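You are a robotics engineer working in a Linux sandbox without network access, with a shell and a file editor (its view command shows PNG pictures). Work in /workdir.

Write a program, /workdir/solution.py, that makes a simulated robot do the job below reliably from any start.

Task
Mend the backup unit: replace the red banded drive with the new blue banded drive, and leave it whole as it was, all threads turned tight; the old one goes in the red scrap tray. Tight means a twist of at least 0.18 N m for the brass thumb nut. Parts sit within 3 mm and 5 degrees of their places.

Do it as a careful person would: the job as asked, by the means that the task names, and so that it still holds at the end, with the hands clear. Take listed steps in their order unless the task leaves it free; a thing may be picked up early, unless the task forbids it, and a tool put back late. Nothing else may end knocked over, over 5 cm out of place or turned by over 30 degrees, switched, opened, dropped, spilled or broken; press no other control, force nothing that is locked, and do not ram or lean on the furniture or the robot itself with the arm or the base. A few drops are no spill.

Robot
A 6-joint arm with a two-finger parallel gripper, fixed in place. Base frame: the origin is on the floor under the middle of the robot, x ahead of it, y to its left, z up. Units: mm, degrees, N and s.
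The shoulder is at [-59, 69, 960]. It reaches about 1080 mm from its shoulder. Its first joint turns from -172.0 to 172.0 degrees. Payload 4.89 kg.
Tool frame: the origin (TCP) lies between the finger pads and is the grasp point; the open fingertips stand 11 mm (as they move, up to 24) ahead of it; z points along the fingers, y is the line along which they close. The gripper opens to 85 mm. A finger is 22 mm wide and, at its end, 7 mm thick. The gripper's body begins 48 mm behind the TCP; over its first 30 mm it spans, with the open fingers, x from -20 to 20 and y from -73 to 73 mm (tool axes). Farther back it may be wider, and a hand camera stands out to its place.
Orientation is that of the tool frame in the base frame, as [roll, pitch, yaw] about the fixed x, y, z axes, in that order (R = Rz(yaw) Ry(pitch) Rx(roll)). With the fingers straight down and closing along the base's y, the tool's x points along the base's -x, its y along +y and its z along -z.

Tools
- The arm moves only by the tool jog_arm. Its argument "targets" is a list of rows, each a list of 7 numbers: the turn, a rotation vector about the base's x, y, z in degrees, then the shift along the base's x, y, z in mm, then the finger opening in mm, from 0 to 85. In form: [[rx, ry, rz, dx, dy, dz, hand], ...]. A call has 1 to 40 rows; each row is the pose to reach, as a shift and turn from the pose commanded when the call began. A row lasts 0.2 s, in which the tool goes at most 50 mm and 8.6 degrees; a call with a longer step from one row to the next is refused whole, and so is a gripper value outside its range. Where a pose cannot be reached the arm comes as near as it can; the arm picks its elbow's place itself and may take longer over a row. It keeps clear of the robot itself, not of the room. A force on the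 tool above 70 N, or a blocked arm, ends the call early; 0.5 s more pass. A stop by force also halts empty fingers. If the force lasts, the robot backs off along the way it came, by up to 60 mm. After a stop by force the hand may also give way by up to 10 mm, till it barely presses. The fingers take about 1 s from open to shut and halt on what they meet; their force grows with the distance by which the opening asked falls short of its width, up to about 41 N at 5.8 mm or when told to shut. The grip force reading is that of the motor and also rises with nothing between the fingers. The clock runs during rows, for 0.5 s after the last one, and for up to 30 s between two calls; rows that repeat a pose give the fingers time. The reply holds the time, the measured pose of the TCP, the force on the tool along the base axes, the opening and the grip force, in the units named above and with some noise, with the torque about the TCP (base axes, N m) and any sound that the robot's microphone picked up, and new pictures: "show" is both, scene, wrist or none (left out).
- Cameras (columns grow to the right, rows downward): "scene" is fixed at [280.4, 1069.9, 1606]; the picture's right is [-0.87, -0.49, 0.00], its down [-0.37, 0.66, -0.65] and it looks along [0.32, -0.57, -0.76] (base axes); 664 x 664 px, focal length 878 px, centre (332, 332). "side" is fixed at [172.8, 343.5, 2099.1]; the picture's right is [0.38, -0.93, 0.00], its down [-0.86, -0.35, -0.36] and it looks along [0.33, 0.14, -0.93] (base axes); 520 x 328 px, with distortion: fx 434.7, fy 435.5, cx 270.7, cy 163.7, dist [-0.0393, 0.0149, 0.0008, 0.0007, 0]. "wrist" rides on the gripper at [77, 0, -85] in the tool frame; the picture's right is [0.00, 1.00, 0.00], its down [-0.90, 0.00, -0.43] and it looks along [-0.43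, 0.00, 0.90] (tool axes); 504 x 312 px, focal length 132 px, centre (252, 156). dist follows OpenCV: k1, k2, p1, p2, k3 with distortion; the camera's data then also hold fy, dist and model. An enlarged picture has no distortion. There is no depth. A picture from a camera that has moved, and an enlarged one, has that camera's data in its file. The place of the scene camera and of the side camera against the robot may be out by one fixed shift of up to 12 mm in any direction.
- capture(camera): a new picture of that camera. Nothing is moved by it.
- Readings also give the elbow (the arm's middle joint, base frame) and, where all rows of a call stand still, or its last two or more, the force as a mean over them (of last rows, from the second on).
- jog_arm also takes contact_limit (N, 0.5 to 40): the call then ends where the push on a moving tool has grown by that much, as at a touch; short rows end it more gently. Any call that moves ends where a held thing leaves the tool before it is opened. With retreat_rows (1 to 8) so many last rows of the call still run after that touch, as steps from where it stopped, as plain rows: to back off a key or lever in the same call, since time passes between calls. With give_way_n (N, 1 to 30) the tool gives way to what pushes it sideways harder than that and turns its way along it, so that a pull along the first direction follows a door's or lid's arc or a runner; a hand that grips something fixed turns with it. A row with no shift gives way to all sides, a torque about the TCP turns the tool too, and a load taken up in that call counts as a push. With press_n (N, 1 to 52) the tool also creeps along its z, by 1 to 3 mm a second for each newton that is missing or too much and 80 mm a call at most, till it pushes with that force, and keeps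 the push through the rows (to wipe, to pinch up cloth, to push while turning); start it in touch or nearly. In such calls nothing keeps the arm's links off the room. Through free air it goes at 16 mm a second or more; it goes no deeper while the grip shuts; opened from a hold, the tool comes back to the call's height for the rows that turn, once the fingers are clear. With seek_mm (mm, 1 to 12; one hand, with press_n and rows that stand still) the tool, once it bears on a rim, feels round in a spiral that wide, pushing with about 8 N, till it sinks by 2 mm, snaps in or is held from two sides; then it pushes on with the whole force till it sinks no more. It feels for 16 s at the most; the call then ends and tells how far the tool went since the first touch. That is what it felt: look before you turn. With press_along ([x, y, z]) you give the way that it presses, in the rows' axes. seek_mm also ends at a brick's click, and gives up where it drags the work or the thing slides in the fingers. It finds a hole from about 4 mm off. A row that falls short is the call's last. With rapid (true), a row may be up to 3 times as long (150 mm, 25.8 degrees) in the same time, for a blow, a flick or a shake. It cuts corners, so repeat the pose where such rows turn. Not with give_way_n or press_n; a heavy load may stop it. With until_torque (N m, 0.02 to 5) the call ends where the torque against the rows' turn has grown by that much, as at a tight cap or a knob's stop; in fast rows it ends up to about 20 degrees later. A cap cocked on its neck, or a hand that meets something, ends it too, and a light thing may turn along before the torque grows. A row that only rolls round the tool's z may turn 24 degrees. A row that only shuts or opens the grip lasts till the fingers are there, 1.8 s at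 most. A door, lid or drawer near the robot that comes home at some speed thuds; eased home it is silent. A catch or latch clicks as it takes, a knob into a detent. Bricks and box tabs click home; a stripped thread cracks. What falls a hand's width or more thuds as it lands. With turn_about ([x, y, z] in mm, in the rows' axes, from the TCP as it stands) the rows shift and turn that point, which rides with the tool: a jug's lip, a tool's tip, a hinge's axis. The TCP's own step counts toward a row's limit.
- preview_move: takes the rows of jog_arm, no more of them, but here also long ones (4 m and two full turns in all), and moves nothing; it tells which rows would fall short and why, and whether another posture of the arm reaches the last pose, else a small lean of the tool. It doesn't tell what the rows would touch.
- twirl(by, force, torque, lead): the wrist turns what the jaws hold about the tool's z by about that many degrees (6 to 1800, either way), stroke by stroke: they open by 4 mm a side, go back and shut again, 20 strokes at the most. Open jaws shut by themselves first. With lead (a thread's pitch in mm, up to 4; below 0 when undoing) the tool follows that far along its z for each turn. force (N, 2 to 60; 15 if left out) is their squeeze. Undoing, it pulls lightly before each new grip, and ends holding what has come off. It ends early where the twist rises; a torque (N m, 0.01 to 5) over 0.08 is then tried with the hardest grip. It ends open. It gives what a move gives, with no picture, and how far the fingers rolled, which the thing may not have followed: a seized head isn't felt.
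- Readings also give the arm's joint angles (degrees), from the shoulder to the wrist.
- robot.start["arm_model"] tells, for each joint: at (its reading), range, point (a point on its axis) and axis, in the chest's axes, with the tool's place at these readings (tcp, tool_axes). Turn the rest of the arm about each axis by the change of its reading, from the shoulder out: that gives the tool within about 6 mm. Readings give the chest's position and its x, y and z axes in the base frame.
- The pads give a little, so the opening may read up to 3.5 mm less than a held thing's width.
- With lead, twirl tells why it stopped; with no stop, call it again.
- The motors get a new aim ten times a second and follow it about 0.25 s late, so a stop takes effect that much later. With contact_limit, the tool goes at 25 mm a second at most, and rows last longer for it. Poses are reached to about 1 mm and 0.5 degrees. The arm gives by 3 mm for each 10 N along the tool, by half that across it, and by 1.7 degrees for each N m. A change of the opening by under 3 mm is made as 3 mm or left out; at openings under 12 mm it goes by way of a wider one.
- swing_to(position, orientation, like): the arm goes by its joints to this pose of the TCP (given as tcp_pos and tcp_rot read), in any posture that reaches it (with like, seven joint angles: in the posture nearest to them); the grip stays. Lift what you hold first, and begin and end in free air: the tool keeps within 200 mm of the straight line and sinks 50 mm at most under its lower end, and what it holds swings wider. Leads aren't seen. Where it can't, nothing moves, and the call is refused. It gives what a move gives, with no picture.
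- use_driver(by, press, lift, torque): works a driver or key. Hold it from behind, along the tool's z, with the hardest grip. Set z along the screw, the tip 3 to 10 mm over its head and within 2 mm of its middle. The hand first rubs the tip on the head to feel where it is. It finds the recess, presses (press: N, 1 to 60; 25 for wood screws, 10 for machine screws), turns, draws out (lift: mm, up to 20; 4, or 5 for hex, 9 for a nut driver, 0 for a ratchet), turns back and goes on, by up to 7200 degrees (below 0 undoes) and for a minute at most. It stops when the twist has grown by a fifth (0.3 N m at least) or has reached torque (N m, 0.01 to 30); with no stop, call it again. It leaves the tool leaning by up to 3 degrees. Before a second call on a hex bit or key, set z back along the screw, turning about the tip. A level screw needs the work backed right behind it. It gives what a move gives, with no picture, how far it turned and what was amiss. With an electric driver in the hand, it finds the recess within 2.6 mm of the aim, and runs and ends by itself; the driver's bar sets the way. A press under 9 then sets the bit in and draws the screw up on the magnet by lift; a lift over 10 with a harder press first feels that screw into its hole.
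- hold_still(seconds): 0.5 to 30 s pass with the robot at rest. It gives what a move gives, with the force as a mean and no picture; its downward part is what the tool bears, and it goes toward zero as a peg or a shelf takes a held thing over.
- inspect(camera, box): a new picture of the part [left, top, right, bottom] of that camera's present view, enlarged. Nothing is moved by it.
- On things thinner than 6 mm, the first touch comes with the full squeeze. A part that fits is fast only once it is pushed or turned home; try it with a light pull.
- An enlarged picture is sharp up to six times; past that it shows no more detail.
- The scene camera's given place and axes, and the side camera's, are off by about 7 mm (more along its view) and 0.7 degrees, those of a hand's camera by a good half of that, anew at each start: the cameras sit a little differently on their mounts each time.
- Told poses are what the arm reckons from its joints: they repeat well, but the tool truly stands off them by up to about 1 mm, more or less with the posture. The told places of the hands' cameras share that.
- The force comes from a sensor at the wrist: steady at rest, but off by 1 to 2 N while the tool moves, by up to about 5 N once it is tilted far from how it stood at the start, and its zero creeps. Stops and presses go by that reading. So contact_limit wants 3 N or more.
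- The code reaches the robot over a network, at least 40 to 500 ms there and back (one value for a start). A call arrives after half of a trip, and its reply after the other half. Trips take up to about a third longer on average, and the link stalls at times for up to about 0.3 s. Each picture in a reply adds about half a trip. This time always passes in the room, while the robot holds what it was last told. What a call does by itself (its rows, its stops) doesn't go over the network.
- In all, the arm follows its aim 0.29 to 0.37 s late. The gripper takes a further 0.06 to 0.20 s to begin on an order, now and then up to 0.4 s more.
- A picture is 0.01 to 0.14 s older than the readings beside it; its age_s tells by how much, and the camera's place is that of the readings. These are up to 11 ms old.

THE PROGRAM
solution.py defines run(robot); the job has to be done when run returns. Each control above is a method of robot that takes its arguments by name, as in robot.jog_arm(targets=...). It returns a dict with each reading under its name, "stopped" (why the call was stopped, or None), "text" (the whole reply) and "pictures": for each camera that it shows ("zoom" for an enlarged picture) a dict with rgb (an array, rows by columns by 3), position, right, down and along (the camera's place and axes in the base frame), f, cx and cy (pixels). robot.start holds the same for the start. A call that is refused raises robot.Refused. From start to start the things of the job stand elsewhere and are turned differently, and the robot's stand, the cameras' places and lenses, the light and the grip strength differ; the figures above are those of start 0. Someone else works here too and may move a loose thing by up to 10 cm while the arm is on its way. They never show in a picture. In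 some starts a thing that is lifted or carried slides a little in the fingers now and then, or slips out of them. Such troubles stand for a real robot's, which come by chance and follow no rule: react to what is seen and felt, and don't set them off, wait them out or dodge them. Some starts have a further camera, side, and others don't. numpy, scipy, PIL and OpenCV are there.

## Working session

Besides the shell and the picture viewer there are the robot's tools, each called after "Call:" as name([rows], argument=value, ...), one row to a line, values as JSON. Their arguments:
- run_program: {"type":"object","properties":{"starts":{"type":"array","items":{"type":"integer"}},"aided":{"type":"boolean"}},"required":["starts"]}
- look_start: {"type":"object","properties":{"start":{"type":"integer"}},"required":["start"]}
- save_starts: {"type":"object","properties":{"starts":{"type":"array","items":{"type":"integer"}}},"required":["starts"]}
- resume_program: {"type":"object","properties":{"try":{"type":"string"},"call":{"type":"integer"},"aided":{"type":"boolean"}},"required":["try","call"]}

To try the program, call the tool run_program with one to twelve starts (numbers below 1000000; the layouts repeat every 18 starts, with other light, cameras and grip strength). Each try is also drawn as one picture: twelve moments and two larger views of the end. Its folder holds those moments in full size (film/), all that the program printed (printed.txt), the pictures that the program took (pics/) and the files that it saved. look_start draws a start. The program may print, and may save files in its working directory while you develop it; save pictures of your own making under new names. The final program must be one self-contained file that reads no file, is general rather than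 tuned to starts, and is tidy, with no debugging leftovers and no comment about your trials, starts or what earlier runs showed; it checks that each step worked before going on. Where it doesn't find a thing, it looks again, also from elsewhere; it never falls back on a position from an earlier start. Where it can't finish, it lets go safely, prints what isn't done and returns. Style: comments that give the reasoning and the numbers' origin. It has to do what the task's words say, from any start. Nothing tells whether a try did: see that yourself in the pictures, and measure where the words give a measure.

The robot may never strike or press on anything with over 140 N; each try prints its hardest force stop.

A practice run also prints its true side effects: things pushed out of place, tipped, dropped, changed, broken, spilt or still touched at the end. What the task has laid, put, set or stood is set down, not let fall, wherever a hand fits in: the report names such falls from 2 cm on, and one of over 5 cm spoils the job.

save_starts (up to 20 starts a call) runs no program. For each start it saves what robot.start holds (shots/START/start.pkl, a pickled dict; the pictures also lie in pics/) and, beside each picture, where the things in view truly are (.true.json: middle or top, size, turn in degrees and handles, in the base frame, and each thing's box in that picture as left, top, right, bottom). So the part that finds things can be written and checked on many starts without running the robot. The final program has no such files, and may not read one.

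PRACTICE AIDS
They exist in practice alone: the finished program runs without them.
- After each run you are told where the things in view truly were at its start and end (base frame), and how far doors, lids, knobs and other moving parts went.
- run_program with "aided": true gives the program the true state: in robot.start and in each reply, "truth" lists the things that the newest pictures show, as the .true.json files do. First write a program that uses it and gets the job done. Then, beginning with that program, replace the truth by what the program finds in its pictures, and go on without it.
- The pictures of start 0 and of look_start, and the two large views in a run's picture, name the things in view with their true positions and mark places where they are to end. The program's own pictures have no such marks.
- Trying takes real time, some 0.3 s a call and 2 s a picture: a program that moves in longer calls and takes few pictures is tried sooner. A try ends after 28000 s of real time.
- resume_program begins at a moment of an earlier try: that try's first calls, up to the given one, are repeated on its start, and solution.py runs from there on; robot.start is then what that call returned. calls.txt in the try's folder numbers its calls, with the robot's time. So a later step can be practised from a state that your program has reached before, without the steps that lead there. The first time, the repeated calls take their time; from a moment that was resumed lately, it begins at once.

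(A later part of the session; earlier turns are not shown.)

```bash
cd /workdir && cat src/70_bench.py
```

```text
# ---------------------------------------------------------------- handling parts

class Bench:
    """Finds, takes, carries and sets down parts."""

    def __init__(self, robot):
        self.robot, self.arm = robot, Arm(robot)
        self.eyes = Eyes(self.arm)
        self.nuts, self.lid, self.bar = [Nut(), Nut()], Lid(), Bar()
        self.old, self.new = Drive("red banded drive", redness, 76), Drive("blue banded drive", blueness, 36)
        self.fitted, self.tray = [Drive("fitted drive", blueness, 0) for _ in SLOTS], Tray()
        self.parts = [self.lid, self.bar, *self.nuts, self.old, self.new, *self.fitted, self.tray]
        self.unit = self.slot = self.stand = self.mat = None
        self.spots, self.viewpoints = {}, itertools.cycle((20, 70, 160, 115))

    def z(self, height):
        """The height in the base frame of one in the unit's."""
        return self.unit.p[2] + height

    def travel(self, goal):
        """Moves the empty hand, with its lowest point 15 mm over the unit."""
        tools = self.arm.pose, *line(self.arm.pose, goal, 1000)
        self.arm.travel(goal, self.z(15) - min((hand_points(0) @ tool.R[2]).min() for tool in tools))

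    def look_down(self, point, height, side=90):
        """Puts the camera over a point, with the TCP at a height in the unit's frame."""
        side += self.unit.yaw
        place = np.append(point[:2], self.z(height)) - 65 * bearing(side)
        self.travel(self.arm.within_reach(Pose(place, hand(side))))

    # Finding a part that was moved or has fallen.

    def locate(self, part):
        part.pose = part.pose or self.search(part)
        return part.pose

    def search(self, part):
        """Looks for a part round its last place, then all over the bench. Each place is
        seen from three sides, since the unit may hide the part and glare may bleach it."""
        last = part.last or self.unit

        def distance(point):
            return np.linalg.norm((point - last.p)[:2])

        first = self.unit(np.clip(self.unit.inv()(last.p), (-280, -20, 0), (280, 300, 0)))
        places = sorted(self.unit(grid(range(-280, 281, 140), (-20, 180), (0,))), key=distance)
        seen, tried = [], []
        for place, offset in itertools.product([first] + places, ((-80, 50, 0), (80, 50, 0), (0, -70, 0))):
            self.look_down(place + self.unit.R @ offset, 110)
            view = self.eyes.look(place + (MAT + 40) * UP, 170)
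            latest = view, self.marks(view, part)
            guesses = [guess for earlier in seen[-4:] for guess in sightings(*zip(earlier, latest), part)]
            seen.append(latest)
            guesses.sort(key=lambda guess: distance(guess.p))
            for guess in guesses + [last] * (len(seen) == 3):
                _, y, z = self.unit.inv()(guess(part.mark))
                new = all(np.linalg.norm(guess(part.mark) - point) > 8 for point in tried)
                if new and y > BACK and MAT - 12 < z < 70:
                    tried.append(guess(part.mark))
                    pose = self.examine(part, guess)
                    if pose:
                        return max(part.twins(pose), key=lambda twin: np.trace(last.R.T @ twin.R))
        raise Unfinished(f"the {part.name} is not to be found")

    def marks(self, view, part):
        """The patches of a view that may be the part's. Other things of its colour are blanked
        out with 4 mm to spare, down to 26 mm, under which a drive is grey."""
        mask = np.uint8(part.mask(view.rgb))
        for other in self.parts:
            if other.pose and other.colour is part.colour:
                points = np.maximum(other.corners(Pose()), (-np.inf, -np.inf, -26))
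                outline = view.project(other.pose(corners(points.min(0) - 4, points.max(0) + 4)))
                cv2.fillConvexPoly(mask, cv2.convexHull(np.int32(outline)), 0)
        # The part may touch the yellow line on the mat, which a disc of 8 mm does not fit into.
        size = round(8 * view.f / (view.pose.p[2] - self.z(MAT)))
        disc = cv2.getStructuringElement(cv2.MORPH_ELLIPSE, (size, size))
        stout = cv2.morphologyEx(cv2.morphologyEx(mask, cv2.MORPH_CLOSE, disc), cv2.MORPH_OPEN, disc)
        return view.patches(mask, 40) + view.patches(stout, 40)

    def examine(self, part, guess):
        """The part's pose from two close looks at what may be the part, or None. The looks are
        from other sides each time, so that a mistake is not made twice."""
        views, aside = [], 48 * bearing(self.unit.yaw + next(self.viewpoints))
        for place in (guess.p + aside, guess.p - aside):
            self.look_down(place, max(guess.p[2] - self.z(0) + 70, 40))
            views.append(self.eyes.look(guess(part.mark), part.size))
        pose, share = identify(views, part, guess)
        # It must rest on something, and not be a thing that is known already. With all its
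        # turns to choose from, a shape finds chance edges for up to 0.55 of its outline.
        bulk = part.bulk(pose)
        rests = distances(bulk, self.obstacles(part)).min() < 9 and bulk[:, 2].min() > self.z(MAT - 9)
        known = any(other.pose and np.linalg.norm(pose(part.mark) - other.pose(part.mark)) < 10
                    for other in self.parts if type(other) is type(part))
        return pose if share > 0.62 and rests and not known else None

    # Choosing a grip.

    def obstacles(self, part):
        """What the hand must keep off while it handles a part, as (pose, box)."""
        boxes = [((-600, -600, MAT - 50), (600, 600, MAT)), ((-300, -180, MAT), (300, 70, BOARD)),
                 ((-600, -600, MAT), (600, BACK, 120)), ((-80, -48, MAT), (80, 48, BASE_TOP))]
        boxes += [((x - 4, -4, BASE_TOP), (x + 4, 4, STUD_TIP)) for x in (-STUD, STUD)]
        # Low brackets hold the unit's corners.
        boxes += [((x - 15, y - 15, MAT), (x + 15, y + 15, BOARD + 8)) for x, y in corners((-73, -41), (73, 41))]
        things = [(self.unit, box) for box in boxes]
        things += [(other.pose, box) for other in self.parts if other.pose and other is not part
                   for box in other.solids]
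        if self.stand:
            things.append((self.stand, ((-11, -41, -100), (11, 41, -70))))
        return things

    def cost(self, part, grip, tool, things):
        """What speaks against holding a part with the tool so: leaning (more so with the camera
        underneath), turning the wrist, and lack of room. Infinite where the hand does not fit,
        or where the arm could not lift the part free."""
        arm, lean = self.arm, 180 - tool.tilt
        if lean > 50 or not (arm.reaches(tool) and arm.reaches(tool.shifted(part.free_at * UP))):
            return np.inf
        points = np.concatenate([hand_points(grip.width), hand_points(grip.opening)])
        room, low = distances(tool(points), things), points[:, 2] > grip.pads[2] - 8
        # The wrist's joints are about 60 mm in radius.
        tips, rest = room[low].min(), min(room[~low].min(), distances(arm.wrist_joints(tool), things).min() - 60)
        if tips < -1.5 or rest < 2:
            return np.inf
        return (lean / 8 + 3 * max(-tool.R[2, 0], 0) + max(4 - tips, 0) + max(10 - rest, 0)
                + abs(arm.posture(tool)[1] - arm.posture(arm.pose)[1]) / 150)

    def choose(self, part, pose, grips, goals):
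        """The cheapest (grip, goal) from lists of (grip, cost) and (goal, cost), or None.
        Turning the part from its present pose costs a little too."""
        things, best, least = self.obstacles(part), None, np.inf
        goals = [(goal, cost + np.linalg.norm(turn_vector(goal.R @ pose.R.T)) / 60) for goal, cost in goals]
        for (grip, first), (goal, second) in itertools.product(sorted(grips, key=lambda grip: grip[1]), goals):
            if first + second < least:
                total = first + second + self.cost(part, grip, part.let_down(grip, goal)[-1], things)
                if total < least:
                    best, least = (grip, goal), total
        return best

    # Taking and carrying.

    def fetch(self, part, goals):
        """Takes a part so that it can be brought to one of the goals. One that has fallen may
        first have to be set down another way up."""
        for _ in range(4):
            if self.take(part, goals):
                return
            self.park()
        raise Mishap(f"the {part.name} cannot be turned the right way up")

    def take(self, part, goals):
        """Grips a part, wherever it now is, and lifts it; True if the grip suits a goal."""
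        arm = self.arm
        pose = self.locate(part)
        part.pose, part.last = None, pose   # if anything goes wrong it has to be sought anew
        things = self.obstacles(part)
        grips = [(grip, cost + self.cost(part, grip, grip.tool(pose), things)) for grip, cost in part.grips(pose)]
        direct = self.choose(part, pose, grips, goals)
        plan = direct or self.choose(part, pose, grips, self.rests(part))
        if not plan:
            self.drag(part, pose)
            raise Mishap(f"the open hand could not get at the {part.name}")
        grip = plan[0]
        pose = self.approach(part, pose, grip)
        tool = grip.tool(pose)
        arm.go(tool.shifted(22 * UP))
        if not arm.feel(tool, 8):
            raise Mishap(f"the fingers met something beside the {part.name}")
        # The pads square the part and bring it to their middle; along them it stays as seen.
        offset = (arm.pose.inv() * tool).p * (1, 0, 1)
        arm.grip(0)
        if abs(arm.width - grip.width) > 3:
            raise Mishap(f"the fingers did not close on the {part.name}")
        self.lift(part, Grip(grip.held.shifted(offset), grip.width))
        return bool(direct)

    def drag(self, part, pose):
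        """Draws a part to where it can be gripped, with the shut fingertips pressed on its top:
        from 3 N on, the rubber holds it better than the floor does."""
        arm, things, bulk = self.arm, self.obstacles(part), part.bulk(pose)
        grips, shut = part.grips(pose)[::4], Grip(Pose(), 0)
        least = min(distances(bulk + 3 * UP, things).min(), 0) - 1

        def hardship(shift):
            if distances(np.concatenate([bulk + 3 * UP + k * shift for k in (0.3, 0.6, 1)]), things).min() < least:
                return np.inf
            return np.linalg.norm(shift) / 15 + min(
                cost + self.cost(part, grip, grip.tool(pose.shifted(shift)), things) for grip, cost in grips)

        def awkwardness(tool):
            return sum(self.cost(part, shut, tool.shifted(k * shift), things) for k in (0, 0.5, 1))

        shift = min((length * bearing(way) for length, way in grid((10, 25, 50, 80), range(0, 360, 30))), key=hardship)
        top = max(bulk, key=lambda point: point[2] - np.linalg.norm((point - bulk.mean(0))[:2]) / 2)
        tool = min((poke(top, hand(*turns)) for turns in grid(range(0, 360, 30), range(-45, 46, 15))), key=awkwardness)
        if hardship(shift) + awkwardness(tool) == np.inf:
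            return
        arm.opening = 0
        self.travel(tool.shifted(20 * UP))
        if not arm.feel(tool.shifted(-10 * UP), 4, step=2.5):
            # The arm gives 1.5 mm under 5 N.
            start = arm.pose.shifted(-1.5 * UP)
            arm.follow([start, *line(start, start.shifted(shift), 5)], contact_limit=15)
            part.last = pose.shifted(arm.pose.p - start.p)
        arm.go(arm.pose.shifted(25 * UP))

    def approach(self, part, pose, grip):
        """Brings the open hand over a part and returns the part's pose. It is looked at twice
        on the way down, since it may have been moved."""
        arm, tool = self.arm, grip.tool(pose)
        arm.opening = grip.opening
        # Down to 105 mm over the mat, the fingertips pass above the tallest parked part.
        self.travel(arm.within_reach(tool.shifted(max(40, self.z(MAT + 105) - tool.p[2]) * UP)))
        tip = 3 * (abs(wrap(pose.tilt, 90)) > 1)   # on one of its faces it lies level
        for height in (25, None):
            pose = self.eyes.confirm(part, pose, (3, 3, 1, tip, tip, 3), around(4, 1.0), hidden=0.15)
            if not pose:
                raise Mishap(f"the {part.name} is not where it was")
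            if height and not arm.feel(grip.tool(pose).shifted(height * UP), 8):
                raise Mishap(f"the hand met something over the {part.name}")
        return pose

    def lift(self, part, grip):
        """Draws the gripped part straight up until it is free."""
        arm, start = self.arm, self.arm.pose
        arm.load, arm.hold = part, grip
        part.pose, part.last = None, arm.load_pose
        if not any(arm.feel(start.shifted(part.free_at * UP), part.pull) for _ in range(2)):
            arm.feel(start, 6)
            self.release(None)
            raise Mishap(f"the {part.name} does not come free")
        self.eyes.in_hand()

    def route(self, goal):
        """Level poses 16 mm apart, from the tool's to over the goal. The load leaves and meets
        the board from the front, and is turned and taken across in the lane: what slips out
        there knocks nothing over and is easily picked up."""
        arm = self.arm
        stops = [arm.pose, goal.shifted((arm.pose.p[2] - goal.p[2]) * UP)]
        if np.linalg.norm(stops[0].p - stops[1].p) > 130:
            backs = [self.unit.inv()(arm.load.corners(tool * arm.hold.held))[:, 1].min() for tool in stops]
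            stops[1:1] = [tool.shifted(max(LANE[0] - back, 0) * self.unit.R[:, 1]) for tool, back in zip(stops, backs)]
        return [arm.pose, *(tool for start, end in zip(stops, stops[1:]) if np.any(start.p != end.p)
                            for tool in arm.way(start, end, 16))]

    def carry(self, goal):
        """Takes the load over a pose of the tool, no higher than it must be, so that a part that
        slips out does not fall far: 15 mm over all that is within 13 mm of hand or load."""
        arm, part, frame = self.arm, self.arm.load, self.unit.inv()
        boxes = np.array([(frame * pose)(corners(*box)) for pose, box in self.obstacles(part)])
        low, high = boxes.min(1)[:, None], boxes.max(1)[:, None]
        body = np.concatenate([hand_points(arm.hold.width), part.bulk(arm.hold.held)])
        joint = 60 * vec((0, 0, -1), (1, 0, -0.5), (-1, 0, -0.5), (0, 1, -0.5), (0, -1, -0.5))

        def height(tool):
            points = frame(np.concatenate([tool(body), *(arm.wrist_joints(tool)[:, None] + joint)]))
            near = np.all((points > low - 13) & (points < high + 13) | (False, False, True), axis=2)
            return tool.p[2] + (high - points)[near, 2].max() + 15

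        path = self.route(goal)
        # Twice, as a raised pose may have to be drawn in towards the robot.
        for _ in range(2):
            # The arm cuts corners, so it rises a step early and sinks a step late.
            heights = maximum_filter1d([height(tool) for tool in path], 3)
            path = [arm.within_reach(tool.shifted((z - tool.p[2]) * UP)) for tool, z in zip(path, heights)]
        arm.go(*path)

    def bring(self, goals, lowest):
        """Carries the load over the best of the goals, which is returned, and lowers it gently
        until its origin is at the height `lowest`, or 12 mm over the goal."""
        arm, part = self.arm, self.arm.load
        plan = self.choose(part, arm.load_pose, [(arm.hold, 0)], goals)
        if not plan:
            raise Mishap(f"the {part.name} cannot be brought to its place as it is held")
        target = plan[1]
        self.carry(arm.hold.tool(target))
        if not arm.feel(arm.hold.tool(target).shifted(max(lowest - target.p[2], 12) * UP), 6):
            raise Mishap(f"something is in the way of the {part.name}")
        return target

    # Setting down.

    def touch_down(self, target):
        """Lowers the load straight down until it bears; returns how far over the target it
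        then is. The force reading drifts in motion, so an early stop is tried again."""
        arm = self.arm

        def over():
            return arm.load_pose.p[2] - target.p[2]

        for _ in range(4):
            before = over()
            arm.feel(arm.pose.shifted(-(before + 5) * UP), 4, step=2.5)
            if over() < 2.5:
                break
            if before - over() < 1.5:
                self.eyes.in_hand()   # it may have slid down between the pads
                break
        return over()

    def release(self, pose):
        """Lets go of the load, which stands in this pose if that is known, and draws the hand up."""
        arm, part = self.arm, self.arm.load
        part.pose, part.last = pose, arm.load_pose
        arm.grip(arm.hold.width + 8)   # any wider, the fingers would rub on the tray's walls
        arm.go(arm.pose.shifted(40 * UP))

    def set_down(self, goals):
        """Sets the load down on a floor."""
        arm, part = self.arm, self.arm.load
        target = self.bring(goals, 0)
        if self.touch_down(target) > 4:
            raise Mishap(f"something lies where the {part.name} is to go")
        way = part.let_down(arm.hold, arm.load_pose)
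        if len(way) > 1:
            arm.follow(way, contact_limit=20)
        on_face = abs(wrap(target.tilt, 90)) < 1
        self.release(target.shifted((arm.load_pose.p - target.p) * (1, 1, 0)) if on_face else None)

    def free_spot(self, part):
        """A spot on the bare mat with up to 36 mm of room all round for the hand, in front of
        the lane if it can be, and near the part; None if there is none."""
        plan, bare = self.mat
        rows, columns = np.indices(bare.shape)
        points = plan.frame(np.dstack([columns - plan.n, rows - plan.n, 0 * rows]) * plan.step)
        half = np.ceil(vec(*part.footprint) / plan.step).astype(int)
        room = cv2.distanceTransform(np.pad(bare, 1), cv2.DIST_L2, 5)[1:-1, 1:-1] * plan.step
        room = cv2.erode(room, np.ones(2 * half[::-1] + 1, np.uint8))
        # The upright hand reaches about 70 mm past the arm's span; 30 of them are kept in store.
        usable = (room > 12) & (np.linalg.norm((points - self.arm.base)[..., :2], axis=2) < self.arm.span + 40)
        if not usable.any():
            return None
        in_lane = np.maximum(LANE[1] + part.footprint[1] - self.unit.inv()(points)[..., 1], 0)
        score = np.minimum(room, 36) - in_lane - np.linalg.norm(points - (part.pose or part.last).p, axis=2) / 8
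        row, column = np.unravel_index(np.argmax(np.where(usable, score, -np.inf)), bare.shape)
        cv2.rectangle(bare, (column, row) - half, (column, row) + half, 0, -1)
        return points[row, column]

    def rests(self, part):
        """The goals for setting a part down on its spot on the mat."""
        if part not in self.spots:
            self.spots[part] = self.free_spot(part)
        return [] if self.spots[part] is None else part.rests(self.spots[part], self.unit)

    def park(self):
        part = self.arm.load
        try:
            self.set_down(self.rests(part))
        except Mishap:
            if self.arm.load:   # the spot is at fault: the next attempt takes another
                del self.spots[part]
            raise

    def seat(self, goals, mouth):
        """Puts the load over the studs or into its slot, which it meets with its origin at
        the height `mouth` in the unit's frame. Returns the goal that it has reached."""
        arm, part, mouth = self.arm, self.arm.load, self.z(mouth)
        target = self.bring(goals, mouth + 12)
        for _ in range(3):
            self.eyes.in_hand()
            arm.settle(arm.hold.tool(target).shifted((mouth + 2.5 - target.p[2]) * UP))
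            for _ in range(3):
                if self.touch_down(target) < 2.5:
                    return target
                if not self.work_in():
                    break
            arm.feel(arm.pose.shifted((mouth + 8 - arm.load_pose.p[2]) * UP), 12)
        raise Mishap(f"the {part.name} does not go into its place")

    def work_in(self):
        """The load stands on a stud's tip or on the slot's rim. Pressed on with about 7 N, it
        is slid round in widening circles and rocked a little, until it drops; True then."""
        arm = self.arm
        start = sent = arm.pose
        for k in range(30):
            tool = start.shifted((0.6 + 0.06 * k) * bearing(55 * k) - 2.2 * UP)
            tool = tool.turned(0.8 * np.sin(2.3 * k) * UP, arm.load_pose.p)
            arm.follow([tool], origin=sent)
            sent, dropped = tool, arm.pose.p[2] < start.p[2] - 1.4
            if dropped:
                break
        arm.follow([arm.pose], origin=sent)   # takes the strain off
        return dropped
```

```bash
cd /workdir && cat src/75_wrench.py src/80_job.py
```

```text
class Wrench:
    """The fingers round a nut, turning it by strokes about its stud. Where the arm cannot
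    reach with the fingers straight down, the hand leans towards the robot and the strokes
    are shorter. `side` is the camera's heading, and `height` that of the nut's top as the
    fingers take it, over its place when tight."""

    def __init__(self, arm, nut, top):
        self.arm, self.nut, self.top = arm, nut, top
        inward = heading(arm.base - top)
        for self.lean in (0, -20, -25, -30):
            sides = [side for side in inward + np.arange(-180, 181, 4) if arm.reaches(self.tool(side, 12))]
            run = max(np.split(sides, np.flatnonzero(np.diff(sides) > 5) + 1), key=len)
            if len(run) > 25 and arm.reaches(self.tool(run.mean(), 45)):
                break
        else:
            raise Unfinished("a thumb nut is out of reach")
        self.low, self.middle, self.high = run[0] + 2, run.mean(), run[-1] - 2
        self.side, self.height = self.middle, 1.0
        self.lead = PITCH * (self.high - self.low) / 360   # of a whole stroke
        self.hover = self.tool(self.middle, 32)

    def tool(self, side, height):
        return self.nut.grasp(level(self.top + height * UP, side + 180), 1, self.lean)

    def enter(self, height):
        """From the hover down round the nut."""
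        self.side, self.height = self.middle, height
        if not self.arm.feel(self.tool(self.side, height), 8):
            raise Mishap("the fingers met something beside the thumb nut")
        self.arm.settle(self.tool(self.side, height))

    def leave(self):
        self.stroke(self.middle, self.height, shut=False)
        self.arm.go(self.hover)

    def stroke(self, side, height, shut, pace=23, **options):
        """Shuts or opens the fingers, then turns the hand; False if a stop ended it. The rows
        are reckoned from the planned poses, so that errors do not add up over the strokes."""
        arm = self.arm
        arm.opening = 0 if shut else NUT_OPENING
        # A row may roll the upright tool by 24 degrees, but turn a leaning one only by 8.6.
        count = int(abs(side - self.side) / (8.4 if self.lean else pace)) + 2
        path = [self.tool(*step) for step in np.linspace((self.side, self.height), (side, height), count)]
        whole = arm.follow(path, origin=path[0], **options)
        self.side = side if whole else self.middle + wrap(heading(arm.pose.R[:, 0]) - self.middle)
        self.height = height
        if shut and abs(arm.width - self.nut.widths[1]) > 3:
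            raise Mishap("the fingers did not close on the thumb nut")
        return whole

    def undo(self):
        """Turns the nut until it is free, and returns the grip on it."""
        arm = self.arm
        for count in range(1, int(12 / self.lead)):
            self.stroke(self.low, min(self.height, THREAD + 1), shut=False)
            grip = Grip(self.tool(self.low, self.height).inv() * Pose(self.top + THREAD * UP), self.nut.widths[1])
            self.stroke(self.high, self.height + self.lead, shut=True)
            if self.height > THREAD - 1 and count % round(1 / self.lead) == 0:
                # A nut that still holds stays put under this pull of about 9 N; the unit lifts at 17 N.
                before = arm.pose.p[2]
                self.stroke(self.high, self.height + 2.7, shut=True)
                if arm.pose.p[2] > before + 1.5:
                    self.stroke(self.middle if self.lean else self.high, self.height, shut=True)
                    return grip
                self.stroke(self.high, self.height - 2.7, shut=True)
        raise Unfinished("a thumb nut does not come off")

    def run_down(self):
        """Turns the nut down until it bears. Slow rows keep the overshoot of the stop small.
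        In a leaning stroke the torque reading drifts by up to 0.12 N m."""
        height = self.height
        for _ in range(int(11 / self.lead)):
            self.stroke(self.high, height, shut=False)
            # The hand sinks 1 mm more than the thread, which presses the nut on with 3 N.
            if not self.stroke(self.low, height - self.lead - 1, shut=True, pace=11,
                               until_torque=0.18 if self.lean else 0.1):
                return
            height = max(height - self.lead, 2)

    def twist(self):
        """The torque reading about the stud's axis."""
        arm = self.arm
        return arm.torque[2] + np.cross(arm.pose.p - self.top, arm.force)[2] / 1000

    def tighten(self):
        """Turns the nut on by steps of 4 degrees, each of which adds about 0.05 N m. The reading
        wavers by 0.03 N m, so two steps are averaged and twice the torque asked is aimed at;
        not far above that the pads ride over the knurl."""
        self.stroke(self.middle + 45, self.height, shut=False)
        rest, last, best = self.twist(), 0.0, 0.0
        for _ in range(24):
            self.stroke(self.side - 4, self.height, shut=True)
            before, last = last, self.twist() - rest
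            best = max(best, (before + last) / 2)
            if best >= 2 * TIGHT:
                break
        # What the reading still shows when the fingers are open was drift.
        self.stroke(self.side, self.height, shut=False)
        if best - max(self.twist() - rest, 0) < 1.5 * TIGHT:
            raise Mishap("the thumb nut does not get tight")


# ---------------------------------------------------------------- the job

class Job(Bench):
    """The steps of the repair. Each of them may be begun again after a mishap."""

    fallen_in = 0   # how often the old drive was found in the tray without being laid there

    def survey(self):
        """Finds the unit, calibrates the hand camera on it, and looks over the bench."""
        arm, eyes = self.arm, self.eyes
        heights = arm.base[2] + vec(-200, 50)  # a bench that this arm can work on
        if not any(self.check_unit(rough, heights) for rough in self.rough_units(heights)):
            self.unit = None
            raise Mishap("the backup unit is not to be found")
        view, tool = eyes.wide(), arm.pose
        self.calibrate()
        view.pose = tool * eyes.mount
        self.mat, self.tray.pose = bare_mat(view, self.unit), self.spot_tray(view)
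        self.lid.pose, self.bar.pose = (self.unit.shifted(z * UP) for z in (LID_TOP, BAR_TOP))
        for nut, stud in zip(self.nuts, (STUD, -STUD)):
            nut.pose, nut.threaded = self.unit * Pose([stud, 0, 0]), True
        for drive, slot in zip(self.fitted, SLOTS):
            drive.pose = self.unit * Pose([slot, 0, DRIVE_TOP])
        # The lid needs the most room, so it chooses first.
        self.spots[self.lid] = self.free_spot(self.lid)
        # The spare stands upright, so its band is as high over the board as the drive is long.
        plan = Plan(view, self.unit.shifted((BOARD + 95) * UP), 450, 2.0)
        bands = [blob[0] for blob in plan.blobs(self.new.mask(plan.rgb), 300) if 55 < blob[1] < 90]
        if bands:
            self.stand = self.new.last = level(bands[0].p + 5 * UP, self.unit.yaw)

    def rough_units(self, heights):
        """Where the unit may be: from the first pictures, then from a sweep of the hand camera."""
        arm = self.arm
        views = [View(picture, told_camera(picture), white_balance(picture["rgb"]))
                 for picture in self.robot.start["pictures"].values()]
        found = list(filter(None, (spot_unit(view, heights) for view in views)))
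        yield from sorted(found, key=lambda unit: -sum(np.linalg.norm(unit.p - other.p) < 60 for other in found))
        start = heading(vec(*self.robot.start["tcp_pos"]) - arm.base)
        for way in start + vec(0, -35, -70, -35, 0, 35, 70):
            tool = Pose(arm.base + 520 * bearing(way) + 200 * UP, hand(way + 180))
            arm.travel(tool, tool.p[2])
            yield from filter(None, [spot_unit(self.eyes.wide(), heights)])

    def check_unit(self, frame, heights):
        """Looks at what may be the unit from two places where the fingers do not hide its nuts.
        A drawing of the unit would seem to shift between them."""
        self.set_unit(frame)
        for offset in ((-60, 40, 0), (0, 120, 0)):
            before = self.unit
            tool = Pose(np.append(before(offset)[:2], heights[1] + 70), hand(before.yaw + 90))
            self.arm.travel(self.arm.within_reach(tool), tool.p[2])
            frame = spot_unit(self.eyes.look(before.p, 130), heights)
            if not frame:
                return False
            self.set_unit(frame)
        return np.linalg.norm((frame.p - before.p)[:2]) < 18

    def set_unit(self, frame):
        self.unit = level(frame.p, frame.yaw + 180 * (frame.R[:, 1] @ (self.arm.base - frame.p) < 0))

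    def calibrate(self):
        """Looks at both nuts from all four sides, which shows how the camera sits across the
        tool, and twice leaning, which shows how it sits along it."""
        arm, along, seen = self.arm, self.unit.yaw, []
        for side, lean in ((90, 0), (90, -20), (180, 0), (270, 0), (0, 0), (0, 30)):
            tool = Pose(self.unit.p + 58 * UP, hand(along + side, lean))
            if not arm.reaches(tool):
                continue
            arm.go(tool)
            for stud in (STUD, -STUD):
                guess = self.unit * Pose([stud, 0, 0])
                view = self.eyes.look(guess.p, 30)
                bore, share = spot_nut(view, guess, 15)
                if share >= 0.7:
                    seen.append((arm.pose, stud, view, view.project(bore), 0.5 if lean else 1))
            if len(seen) >= 2:
                self.unit, miss = self.eyes.calibrate(seen, self.unit)
        if len(seen) < 8 or miss > 1.5:
            raise Mishap("the views of the nuts do not agree")

    def spot_tray(self, view):
        """The scrap tray's rim, or None."""
        plan = Plan(view, self.unit.shifted((BOARD + 26) * UP), 450, 2.0)
        for frame, length, width, _ in plan.blobs(redness(plan.rgb) > 0.3, 8000):
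            if 125 < length < 180 and 100 < width < 150:
                guesses = [frame.turned(yaw * UP) for yaw in (0, -4, 4, -8, 8)]
                return search_shape([view], tray_shape, guesses, around(16, 4), (5, 5, 0, 0, 0, 4), 3)[0]
        return None

    # Taking the unit apart.

    def wrench(self, nut, stud):
        """Brings the open hand over a stud, ready to turn the nut on it."""
        wrench = Wrench(self.arm, nut, self.unit([stud, 0, 0]))
        self.arm.opening = NUT_OPENING
        self.travel(wrench.hover)
        return wrench

    def nut_height(self, nut, stud):
        """How high the nut's top is seen to stand on a stud."""
        shifts = grid((-1, 0, 1), (-1, 0, 1), np.arange(-5, 7.1, 1.0))
        pose = self.eyes.confirm(nut, self.unit * Pose([stud, 0, 3]), (0.4, 0.4, 4, 0, 0, 0), shifts)
        if not pose or pose.p[2] > self.z(THREAD + 3.5):
            nut.pose, nut.last, nut.threaded = None, self.unit * Pose([stud, 0, 0]), False
            raise Mishap("the thumb nut is not on its stud")
        nut.pose, nut.threaded = pose, True
        return np.clip(pose.p[2] - self.z(0), 0, THREAD)

    def remove_nut(self, nut, stud):
        if nut.threaded or np.linalg.norm(self.locate(nut).p - self.unit([stud, 0, 3])) < 8:
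            wrench = self.wrench(nut, stud)
            wrench.enter(self.nut_height(nut, stud) + 1)
            grip = wrench.undo()
            nut.threaded = False
            self.lift(nut, grip)
        else:
            self.take(nut, [])
        self.park()

    def remove(self, part):
        self.take(part, [])
        self.park()

    def find_old_drive(self):
        """Sees which slot holds the red band."""
        self.look_down(self.unit.p, 50, side=0)
        view = self.eyes.look([drive.pose.p for drive in self.fitted], 45)
        band = grid((-2, 0, 2), range(-28, 29, 4), (0,))
        reds = [np.median(redness(view.colours(view.project(drive.pose(band))))) for drive in self.fitted]
        if max(reds) < 0.2:
            raise Mishap("no red banded drive is seen in the unit")
        faulty = self.fitted[np.argmax(reds)]
        self.slot = self.old.pose = faulty.pose
        self.parts.remove(faulty)

    def look_at_tray(self):
        """Finds the tray anew, and returns a view of it."""
        places = self.unit(grid((-220, 220), (0, 150), (0,)))
        for place in ([self.tray.pose.p] if self.tray.pose else []) + list(places):
            self.look_down(place, 110)
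            view = self.eyes.look(np.append(place[:2], self.z(BOARD)), 130)
            self.tray.pose = self.spot_tray(view)
            if self.tray.pose:
                return view
        raise Mishap("the scrap tray is not to be found")

    def drive_in_tray(self):
        """True if the old drive's grey body, 85 by 70 mm, is seen on the tray's red floor."""
        view, drive = self.look_at_tray(), self.old
        plan = Plan(view, self.tray.pose.shifted(-12 * UP), 72, 1.0)
        grey = redness(plan.rgb) < 0.2
        grey[:15], grey[-15:] = False, False   # the tray is 2 x 15 mm less wide than long
        for body, length, width, _ in plan.blobs(grey, 4000):
            if 75 < length < 110 and 62 < width < 80:
                guesses = [drive.slanted(body.p - 7 * bearing(way) - 10 * UP, [way])[0][0]
                           for way in body.yaw + vec(0, 180)]
                drive.pose = search_shape([view], drive.shape, guesses, around(4, 2), (3, 3, 0, 0, 0, 3))[0]
                return True
        return False

    def scrap_old_drive(self):
        """A drive that has fallen into the tray is laid down anew, if the hand can get at it."""
        self.fallen_in += self.drive_in_tray()
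        if self.fallen_in > 4:
            print("The old drive fell into the tray and is left as it lies.")
            return
        goals = self.old.slanted(self.tray.pose([0, 0, -22]), self.tray.pose.yaw + vec(0, 180))
        self.fetch(self.old, goals)
        self.set_down(goals)
        if not self.drive_in_tray():
            raise Mishap("the old drive does not lie in the tray")

    # Putting it together.

    def fit_new_drive(self):
        """A leaning hand would meet the other drives, so it may let go short of the connector."""
        drive, place = self.new, self.slot
        goals = [goal for short in range(0, 41, 5) for goal in drive.goals(place.shifted(short * UP), short / 2)]
        self.fetch(drive, goals)
        self.arm.heard, drive.free_at = "", self.old.free_at
        target = self.seat(goals, BASE_TOP + 100)
        self.release(Pose(place.p, target.R))
        if not self.press_home(target.p[2] - place.p[2]):
            drive.pose = drive.twins(drive.pose)[1]   # the next attempt turns it round
            raise Mishap("the new drive did not snap home")

    def press_home(self, short):
        """Pushes on the new drive with the shut fingertips until it is heard to snap. Each
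        1.5 mm add about 5 N, and 30 N is the most that such a connector needs."""
        arm = self.arm
        for lean in (0, -15, -30):
            tool = poke(self.new.pose.p, hand(self.unit.yaw + 90, lean))
            above = tool.shifted((short + 15) * UP)
            if arm.reaches(above):
                break
        arm.opening = 0
        self.travel(above)
        rest = arm.force[2]
        arm.feel(tool.shifted(-3 * UP), 5, step=2.5)
        sent = arm.pose
        for _ in range(20):
            if "snap" in arm.heard or arm.force[2] - rest > 32:
                break
            arm.follow([sent.shifted(-1.5 * UP)] * 3, origin=sent)
            sent = sent.shifted(-1.5 * UP)
        arm.follow(line(sent, above, 20), origin=sent)
        return "snap" in arm.heard

    def refit(self, part, top, thickness):
        """Puts the bar or the lid back over the studs, and checks that it lies right down."""
        goals = part.goals(self.unit.shifted(top * UP))
        self.fetch(part, goals)
        target = self.seat(goals, STUD_TIP + thickness)
        self.release(None)
        pose = self.eyes.confirm(part, target, (1, 1, 4, 2, 2, 1), grid((0,), (0,), range(-2, 20, 2)))
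        if not pose or abs(pose.p[2] - target.p[2]) > 3.5 or (target.inv() * pose).tilt > 3.5:
            raise Mishap(f"the {part.name} does not lie in its place")
        part.pose = target

    def refit_nut(self, nut, stud):
        """Sets a nut on its stud and runs it down until it bears."""
        if nut.threaded:   # it stuck on the way down
            self.remove_nut(nut, stud)
        goals = nut.goals(self.unit * Pose([stud, 0, THREAD]))
        self.fetch(nut, goals)
        self.release(self.seat(goals, STUD_TIP + 20))
        wrench = self.wrench(nut, stud)
        height = self.nut_height(nut, stud)
        for _ in range(3):
            wrench.enter(height + 1)
            wrench.run_down()
            wrench.leave()
            height = self.nut_height(nut, stud)
            if height < 2.5:
                return
        raise Mishap("the thumb nut does not go down")

    def tighten(self, nut, stud):
        wrench = self.wrench(nut, stud)
        wrench.enter(1.0)
        wrench.tighten()
        wrench.leave()

    # Order and recovery.

    def steps(self):
        first, second = zip(self.nuts, (STUD, -STUD))
        return [("find the unit", self.survey),
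                ("take off the first nut", self.remove_nut, *first),
                ("take off the second nut", self.remove_nut, *second),
                ("take off the lid", self.remove, self.lid),
                ("take off the clamp bar", self.remove, self.bar),
                ("find the old drive", self.find_old_drive),
                ("lay the old drive in the tray", self.scrap_old_drive),
                ("put in the new drive", self.fit_new_drive),
                ("put back the clamp bar", self.refit, self.bar, BAR_TOP, 10),
                ("put back the lid", self.refit, self.lid, LID_TOP, 3),
                ("put back the first nut", self.refit_nut, *first),
                ("put back the second nut", self.refit_nut, *second),
                ("tighten the second nut", self.tighten, *second),
                ("tighten the first nut", self.tighten, *first)]

    def clear_hand(self, height=45):
        """Sets down what is still held, and takes the open hand up."""
        arm = self.arm
        if arm.load:
            self.park()
        if arm.width > 3:
            arm.grip(min(arm.width + 14, 85))
        if self.unit:
            arm.rise_to(self.z(height))

    def attempt(self, step, *arguments):
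        trouble = None
        for _ in range(10):
            try:
                if trouble:
                    self.clear_hand()
                return step(*arguments)
            except (Mishap, self.robot.Refused) as mishap:
                print(f"Trying again: {mishap}.")
                trouble = mishap
        raise Unfinished(trouble)


def run(robot):
    job = Job(robot)
    steps = job.steps()
    for done, (_, *step) in enumerate(steps):
        try:
            job.attempt(*step)
        except Unfinished as reason:
            print(f"Stopped: {reason}. Not done: {'; '.join(step[0] for step in steps[done:])}.")
            break
    else:
        print("The drive is replaced, the unit is closed and both nuts are tight.")
    try:
        job.attempt(job.clear_hand, 120)
    except Unfinished as reason:
        print(f"The hand is not clear: {reason}.")
```

```bash
cd /workdir && cat dev/wrap.py dev/drophook.py dev/sum.sh dev/mis.sh dev/ed.py dev/lib.py; ls dev; ls runs | tail -30
```

```text
# ======== development logging (not part of the final file)
import traceback, pickle, time as _time
_LOG = open('log.txt', 'w')
def log(*a): print(*a, file=_LOG, flush=True)
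np.set_printoptions(precision=1, suppress=True, linewidth=200)
_S = dict(n=0, job=None, truth={}, fit=0, calls=0)
def _ps(p):
    if p is None: return 'None'
    return '%s rv%s' % (p.p, turn_vector(p.R))
def _rel(p):
    j = _S['job']
    if p is None: return 'None'
    return '%s yaw %.1f tilt %.1f' % (p.p, p.yaw, p.tilt)
def _draw(view, shape, pose, name):
    img = np.clip(view.rgb, 0, 255).astype(np.uint8)[:, :, ::-1].copy()
    for g in shape(pose.inv()(view.pose.p)):
        for u in view.project(pose(g[0])):
            if 0 <= u[0] < img.shape[1] - 1 and 0 <= u[1] < img.shape[0] - 1: img[int(round(u[1])), int(round(u[0]))] = (0, 255, 0)
    cv2.imwrite(name, img, [cv2.IMWRITE_JPEG_QUALITY, 90])
_note = Arm.note
def note(self, reply):
    try: return _note(self, reply)
    finally:
        if not _S.get('rest') or reply.get('heard'):
            log('  #%d t%.1f' % (_S['calls'], reply['t']), self.pose.p, reply['tcp_rot'], 'F', self.force, 'Mz %.2f' % self.torque[2], 'w', self.width, (reply['stopped'] or '')[:40], reply.get('heard') or '')
        _S['calls'] += 1
Arm.note = note
_rest = Arm.rest
def rest(self):
    _S['rest'] = 1
    try: _rest(self)
    finally: _S['rest'] = 0
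Arm.rest = rest
class _Proxy:
    def __init__(s, r): s._r = r
    def __getattr__(s, n):
        a = getattr(s._r, n)
        if n not in ('inspect', 'capture'): return a
        def f(**k):
            reply = a(**k); _S['calls'] += 1
            _S['truth'] = [t for t in reply.get('truth', []) if 'centre' in t]
            return reply
        return f
def _truth(key):
    return ' | '.join('%s y%s t%s' % (t['centre'], t['yaw'], t['tilt']) for t in _S['truth'] if key.split()[0] in t['name'] and 'goal' not in t['name'])
def _wrapfit(fn, tag):
    def f(views, shape, guess, *a, **k):
        t0 = _time.process_time(); _S['depth'] = _S.get('depth', 0) + 1
        pose, share = fn(views, shape, guess, *a, **k)
        _S['depth'] -= 1
        if _S['depth']: return pose, share
        _S['fit'] += 1
        part = shape if isinstance(shape, Part) else None
        sh = part.shape if part else shape
        g = guess[0] if isinstance(guess, list) else guess
        log('    %s%d share %.2f moved %s rv%s -> %s  (%.1fs)' % (tag, _S['fit'], share, pose.p - g.p, turn_vector(pose.R @ g.R.T), _rel(pose), _time.process_time() - t0))
        for i, v in enumerate(views): _draw(v, sh, pose, 'f%03d_%d.jpg' % (_S['fit'], i))
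        pickle.dump(([(v.rgb.clip(0, 255).astype(np.uint8), v.pose.p, v.pose.R, v.f, v.centre) for v in views], g.p, g.R, pose.p, pose.R, share, _S['truth']), open('f%03d.pkl' % _S['fit'], 'wb'))
        return pose, share
    return f
search_shape = _wrapfit(search_shape, 'fit')
identify = _wrapfit(identify, 'ident')
def _wrapm(cls, name, after=None):
    fn = getattr(cls, name)
    def f(self, *a, **k):
        part = next((x for x in a if isinstance(x, Part)), None) or _S['job'].arm.load
        if name not in ('in_hand', 'confirm', 'choose'): log('>', name, part.name if part else '', [round(float(x), 1) for x in a if isinstance(x, (int, float))])
        try: r = fn(self, *a, **k)
        except (Mishap, Unfinished) as e:
            if not getattr(e, 'logged', 0): log('!!', type(e).__name__, e); e.logged = 1
            raise
        if after: log('   <', name, after(self, part, r))
        return r
    setattr(cls, name, f)
def _ln(t): return '%d@%d' % (round((180 - t.tilt) * np.sign(t.R[2, 0] + 1e-6)), round(heading(t.R[:, 0])))
_wrapm(Eyes, 'in_hand', lambda s, p, r: 'held %s at %s TRUE %s' % (_ps(s.arm.hold.held), _rel(s.arm.load_pose), _truth(p.name)))
_wrapm(Eyes, 'confirm', lambda s, p, r: '%s TRUE %s' % (_rel(r), _truth(p.name)))
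_wrapm(Eyes, 'calibrate', lambda s, p, r: '%s miss %.2f mount %s' % (_rel(r[0]), r[1], _ps(s.told.inv() * s.mount)))
_wrapm(Job, 'choose', lambda s, p, r: r and 'w%d goal %s tool %s' % (r[0].width, _rel(r[1]), _ln(r[0].tool(r[1]))))
_wrapm(Job, 'examine', lambda s, p, r: '%s TRUE %s' % (_rel(r), _truth(p.name)))
for _n in 'touch_down work_in nut_height drive_in_tray press_home'.split(): _wrapm(Job, _n, lambda s, p, r: round(float(r), 2))
for _n in 'survey take drag search lift bring release seat park remove remove_nut find_old_drive scrap_old_drive fit_new_drive refit refit_nut tighten clear_hand'.split(): _wrapm(Job, _n)
for _n in 'undo run_down'.split(): _wrapm(Wrench, _n)
_init = Job.__init__
def __init(self, robot):
    _S['job'] = self; _init(self, robot)
Job.__init__ = __init
_run = run
def run(robot):
    try: (DEV_RUN or _run)(_Proxy(robot))
    except Exception:
        log(traceback.format_exc()); print(traceback.format_exc()[-120:])
    log('END')

def drop_run(robot):
    rng = np.random.default_rng(int(abs(sum(robot.start['tcp_pos']) * 10 + robot.start['pictures']['wrist']['rgb'].sum())) + SEED)
    lift, follow, st = Job.lift, Arm.follow, dict(left=None, drops={})
    LENGTH = dict(thumb=380, lid=450, clamp=520, red=640, blue=620)
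    def lift_(self, part, grip):
        key = part.name.split()[0]; step = _S.get('step'); n = st['drops'].get(step, 0)
        st['left'] = rng.uniform(5, LENGTH[key]) if n == 0 and rng.random() < CHANCE.get(key, 0) else None
        lift(self, part, grip)
    def follow_(self, path, origin=None, **o):
        if st['left'] is None or not self.load or origin is not None: return follow(self, path, origin, **o)
        run = np.cumsum([np.linalg.norm(a.p - b.p) for a, b in zip([self.pose] + path, path)])
        if run[-1] < st['left']:
            p0 = self.pose.p; r = follow(self, path, origin, **o)
            st['left'] -= run[-1] if r else np.linalg.norm(self.pose.p - p0); return r
        n = int(np.argmax(run >= st['left'])); st['left'] = None
        if n > 1 and not follow(self, path[:n - 1], None, **o): return False
        step = _S.get('step'); st['drops'][step] = 1
        rest = (path + path[-1:] * 3)[max(n - 1, 0):n + 2]
        if o: rest = [self.pose] * 2
        rows = [[*turn_vector(p.R @ self.pose.R.T), *(p.p - self.pose.p), self.hold.width + 12] for p in rest]
        at = _S['job'].unit.inv() * rest[1] * self.hold.held
        log('DROP', self.load.name, 'at', at.p, 'low %.0f' % self.load.corners(at)[:, 2].min())
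        self.note(self.robot.jog_arm(targets=[[float(v) for v in r] for r in rows]))
        self.note(self.robot.hold_still(seconds=1))
        follow(self, [self.pose])
        log('DROP MISSED'); return False
    attempt = Job.attempt
    def attempt_(self, step, *a):
        _S['step'] = (step.__name__, *map(id, a)); return attempt(self, step, *a)
    Job.lift, Arm.follow, Job.attempt = lift_, follow_, attempt_
    _run(robot)
DEV_RUN = drop_run
#!/bin/bash
for f in /workdir/runs/$1_start*/log.txt; do echo "== $(basename $(dirname $f))"; grep -E "^DROP|^!!|^> drag|Error" $f | sed 's/  */ /g; s/!! Mishap /! /; s/ out of the fingers//; s/ banded drive//' | grep -v "slipped" | uniq -c | sed 's/^ *1 //; s/^ *//' | tr '\n' ';' | cut -c1-${2:-900}; echo; done
#!/bin/bash
# mis.sh run start pattern before after
grep -vE '^(> twist|   < twist)' /workdir/runs/$1_start$2/log.txt | grep -B$4 -A$5 -E "$3" | sed 's/ rv\[[^]]*\]//g; s/  */ /g' | cut -c1-${6:-190}
def sub(p, a, b):
    p = p if '/' in p else [f for f in __import__('glob').glob('/workdir/src/*.py') if f.split('/')[-1].startswith(p)][0]
    s=open(p).read(); assert s.count(a)==1, (p,s.count(a),a); open(p,'w').write(s.replace(a,b))
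import glob, pickle, json, sys
for f in sorted(glob.glob('/workdir/src/*.py')): exec(compile(open(f).read(), f, 'exec'))
np.set_printoptions(precision=2,suppress=True,linewidth=200)
def draw(view, shape, pose, img=None, col=(0,255,0), k=1):
    if img is None: img=cv2.resize(np.clip(view.rgb,0,255).astype(np.uint8)[:,:,::-1],None,fx=k,fy=k,interpolation=cv2.INTER_CUBIC)
    for g in shape(pose.inv()(view.pose.p)):
        for u in view.project(pose(g[0])):
            u=(u+0.5)*k-0.5
            if 0<=u[0]<img.shape[1]-1 and 0<=u[1]<img.shape[0]-1: img[int(round(u[1])),int(round(u[0]))]=col
    return img
def grid_(ims, cols, path):
    H=max(a.shape[0] for a in ims); W=max(a.shape[1] for a in ims); rows=(len(ims)+cols-1)//cols
    M=np.zeros((rows*H,cols*W,3),np.uint8)
    for i,a in enumerate(ims): M[i//cols*H:i//cols*H+a.shape[0], i%cols*W:i%cols*W+a.shape[1]]=a
    cv2.imwrite(path,M)
def loadpic(path):
    d=json.load(open(path[:-4]+'.json')); d={k:(np.array(v) if isinstance(v,list) else v) for k,v in d.items()}
    d['rgb']=cv2.imread(path)[:,:,::-1].copy(); return d
def searchpics(run, z=1088):
    out=[]
    for f in sorted(glob.glob(f'/workdir/runs/{run}/pics/*_zoom.json')):
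        d=json.load(open(f))
        if abs(d['position'][2]-z)<6: out.append(f[:-5]+'.png')
    return out
def mkview(f):
    d=loadpic(f); return View(d,told_camera(d),white_balance(d['rgb']))
def bgr(v): return v.rgb.clip(0,255).astype(np.uint8)[:,:,::-1].copy()
30_view_old.py
30_view_prev.py
a.png
b.png
base.py
build.sh
drophook.py
drops1.py
ed.py
ex1.py
ex2.py
ex3.py
ex4.py
ex5.py
ex6.py
lib.py
m0.png
m1.png
mis.sh
mont.py
ms.png
obs.pkl
reach.py
sum.sh
t1.py
t10.py
t11.py
t12.py
t13.py
t14.py
t15.py
t16.py
t17.py
t18.py
t2.py
t3.py
t4.py
t5.py
t6.py
t7.py
t8.py
t9.py
v1
v2
wrap.py
015_start8
015_start9
016_start9
017_start9
018_start18
018_start19
018_start2
018_start21
018_start22
018_start23
018_start24
018_start29
018_start30
018_start33
018_start34
018_start9
019_start2
019_start9
020_start18
020_start19
020_start2
020_start21
020_start22
020_start23
020_start24
020_start29
020_start30
020_start33
020_start34
020_start9
```

```bash
cd /workdir && dev/mis.sh 020 19 "^DROP lid" 6 8 | head -60; echo ------; dev/mis.sh 020 34 "does not come free" 16 2 | head -40; echo -----; dev/mis.sh 020 23 "cannot be brought" 14 4 | head -50
```

```text
 fit25 share 0.86 moved [ 0.1 -0.1 -0.4] -> [ 0.1 -0.1 -9.7] yaw -0.2 tilt 0.1 (0.3s)
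 < in_hand held [-0.1 -0.1 25.7] at [514.4 654.6 939. ] yaw 89.8 tilt 0.2 TRUE [514.0, 655.0, 925.0] y-90.0 t0
> park lid []
> bring lid [0.0]
 < choose w14 goal [302.9 654.5 788.3] yaw 89.9 tilt 0.0 tool 0@-90
 #165 t342.7 [434.7 654.8 974.5] [179.8, 0.0, -90.0] F [ 0.5 0.2 -1.6] Mz -0.02 w 14.0 
DROP lid at [ 0.5 96.2 30.2] low -18
 #166 t344.3 [410.9 654.4 931.1] [179.7, 0.0, -90.0] F [0.5 0.5 0.2] Mz 0.00 w 26.3 
 #167 t346.1 [410.9 654.5 931.1] [179.7, 0.0, -90.0] F [0.6 0.5 0.3] Mz 0.00 w 26.3 thud, thud
 #168 t347.8 [410.9 654.5 931.1] [179.7, 0.0, -90.0] F [0.6 0.5 0.3] Mz 0.00 w 0.0 
!! Mishap the lid slipped out of the fingers
> clear_hand []
 #169 t349.2 [410.7 654.6 938.3] [179.7, 0.0, -90.0] F [ 0.1 0.6 -0.5] Mz -0.01 w 0.0 
> remove lid []
> take lid []
------
 #70 t199.6 [617.4 712.7 907.9] [-180.0, 20.3, -49.6] F [0.6 2.4 2.4] Mz 0.03 w 25.8 
 #71 t201.0 [617.4 712.7 907.9] [-180.0, 20.4, -49.7] F [-0.6 2.1 -3.4] Mz 0.10 w 25.8 
 #72 t202.4 [617.4 712.7 907.9] [-180.0, 20.4, -49.7] F [-0.9 2.4 1.4] Mz 0.10 w 25.8 
 #73 t207.5 [609.6 718.7 907.2] [179.9, 19.9, 154.1] F [-0.4 -0.6 0.3] Mz 0.03 w 37.7 
 #74 t213.1 [617.4 712.4 908.1] [-179.9, 20.3, -49.8] F [-0.3 3. 1.5] Mz 0.02 w 25.5 
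 #75 t218.5 [609.8 718.8 907.4] [-179.9, 20.3, 154.4] F [-0.6 -0.9 -0.3] Mz 0.04 w 38.4 
 #76 t224.0 [617.7 712.3 908.5] [-179.7, 20.5, -49.5] F [-1.2 2. 2. ] Mz 0.05 w 25.2 
 #77 t225.4 [617.5 712.2 910.2] [-179.8, 20.3, -49.6] F [ 0.2 0.4 -1. ] Mz 0.05 w 25.2 
 #78 t228.6 [611.5 712.3 910.4] [-179.9, 20.1, -127.8] F [-0.9 1. -1.3] Mz 0.05 w 25.2 
> lift thumb nut []
 #79 t230.1 [611.6 712.4 910.4] [-179.9, 19.9, -127.7] F [ 0. 0. -4.] Mz 0.02 w 25.2 stopped in row 3: the force on the tool 
 #80 t231.6 [611.9 712.5 910.4] [-179.9, 19.9, -127.7] F [ 0.6 -0.3 -4.1] Mz 0.02 w 25.2 stopped in row 3: the force on the tool 
 #81 t232.8 [611.9 712.4 910.4] [-179.9, 20.0, -127.7] F [ 3.1 2.6 -1.8] Mz 0.04 w 25.2 
> release thumb nut []
 #82 t234.2 [610.7 711.7 910.8] [-179.8, 20.5, -127.7] F [ 1.4 0.7 -0.9] Mz 0.01 w 34.3 
 #83 t235.5 [610.9 711.8 951.3] [-179.8, 20.5, -127.7] F [ 0.5 0.6 -0.6] Mz 0.00 w 34.3 
!! Mishap the thumb nut does not come free
> clear_hand []
 #84 t237.1 [610.9 711.9 951.1] [-179.8, 20.5, -127.7] F [ 0.3 0.6 -0.8] Mz -0.01 w 48.3 
-----
 #125 t263.7 [303.3 655.8 828.2] [179.6, 0.0, -90.3] F [ 0.7 -0.2 0.2] Mz 0.03 w 14.0 
DROP MISSED
!! Mishap the arm did not get where it was sent
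> clear_hand lid []
> park lid []
> bring lid [0.0]
 < choose w14 goal [301.5 391.2 788.8] yaw 89.7 tilt 0.0 tool 0@-90
 #126 t268.4 [301.2 391.3 828.9] [179.7, 0.2, -89.8] F [ 0.1 -0.1 -1. ] Mz 0.03 w 14.0 
 #127 t269.7 [301.5 392. 828. ] [179.7, 0.1, -90.1] F [ 0.3 -0.6 -0.2] Mz 0.03 w 14.0 stopped in row 1: the force on the tool 
!! Mishap something is in the way of the lid
> clear_hand lid []
> park lid []
> bring lid [0.0]
 < choose None
!! Mishap the lid cannot be brought to its place as it is held
> clear_hand lid []
> park lid []
> bring lid [0.0]
 < choose None
!! Mishap the lid cannot be brought to its place as it is held
> clear_hand lid []
> park lid []
> bring lid [0.0]
 < choose None
!! Mishap the lid cannot be brought to its place as it is held
> clear_hand lid []
> park lid []
> bring lid [0.0]
 < choose None
!! Mishap the lid cannot be brought to its place as it is held
> clear_hand lid []
> park lid []
> bring lid [0.0]
 < choose None
!! Mishap the lid cannot be brought to its place as it is held
> clear_hand lid []
> park lid []
> bring lid [0.0]
 < choose None
!! Mishap the lid cannot be brought to its place as it is held
> clear_hand lid []
> park lid []
> bring lid [0.0]
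 < choose None
!! Mishap the lid cannot be brought to its place as it is held
> clear_hand lid []
> park lid []
> bring lid [0.0]
 < choose None
!! Mishap the lid cannot be brought to its place as it is held
```

```bash
cd /workdir && ls runs/020_start19 | head -5; ls runs/020_start19/film | head -20; du -sh runs; df -h . | tail -1; nproc; python3 - <<'E'
import json,glob
f=sorted(glob.glob('/workdir/shots/*/pics/*scene.true.json'))
print(len(f))
d=json.load(open(f[0]))
for t in (d if isinstance(d,list) else d.get('things',d)): print({k:v for k,v in t.items() if k in('name','centre','size','yaw','top')})
E
```

```text
calls.txt
f001.pkl
f001_0.jpg
f002.pkl
f002_0.jpg
00_0s.png
01_195s.png
02_489s.png
03_1220s.png
04_2315s.png
05_3164s.png
06_4312s.png
07_5302s.png
08_7252s.png
09_9883s.png
10_10961s.png
11_12403s.png
3.6G	runs
/dev/vda        252G  5.0G   77G   7% /
2
18
{'name': 'silver unit lid', 'centre': [615.0, 604.0, 859.0], 'size': [160.0, 96.0, 68.0], 'yaw': -90.0}
{'name': 'blue banded drive', 'centre': [615.0, 774.0, 800.0], 'size': [10.0, 70.0, 100.0], 'yaw': -90.0}
{'name': 'brass thumb nut', 'centre': [615.0, 666.0, 883.0], 'size': [26.0, 26.0, 20.0], 'yaw': -90.0}
{'name': 'brass thumb nut', 'centre': [615.0, 542.0, 883.0], 'size': [26.0, 26.0, 20.0], 'yaw': -90.0}
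{'name': 'red scrap tray', 'top': [615.0, 399.0, 754.0], 'size': [132.0, 104.0], 'yaw': 90.0}
```

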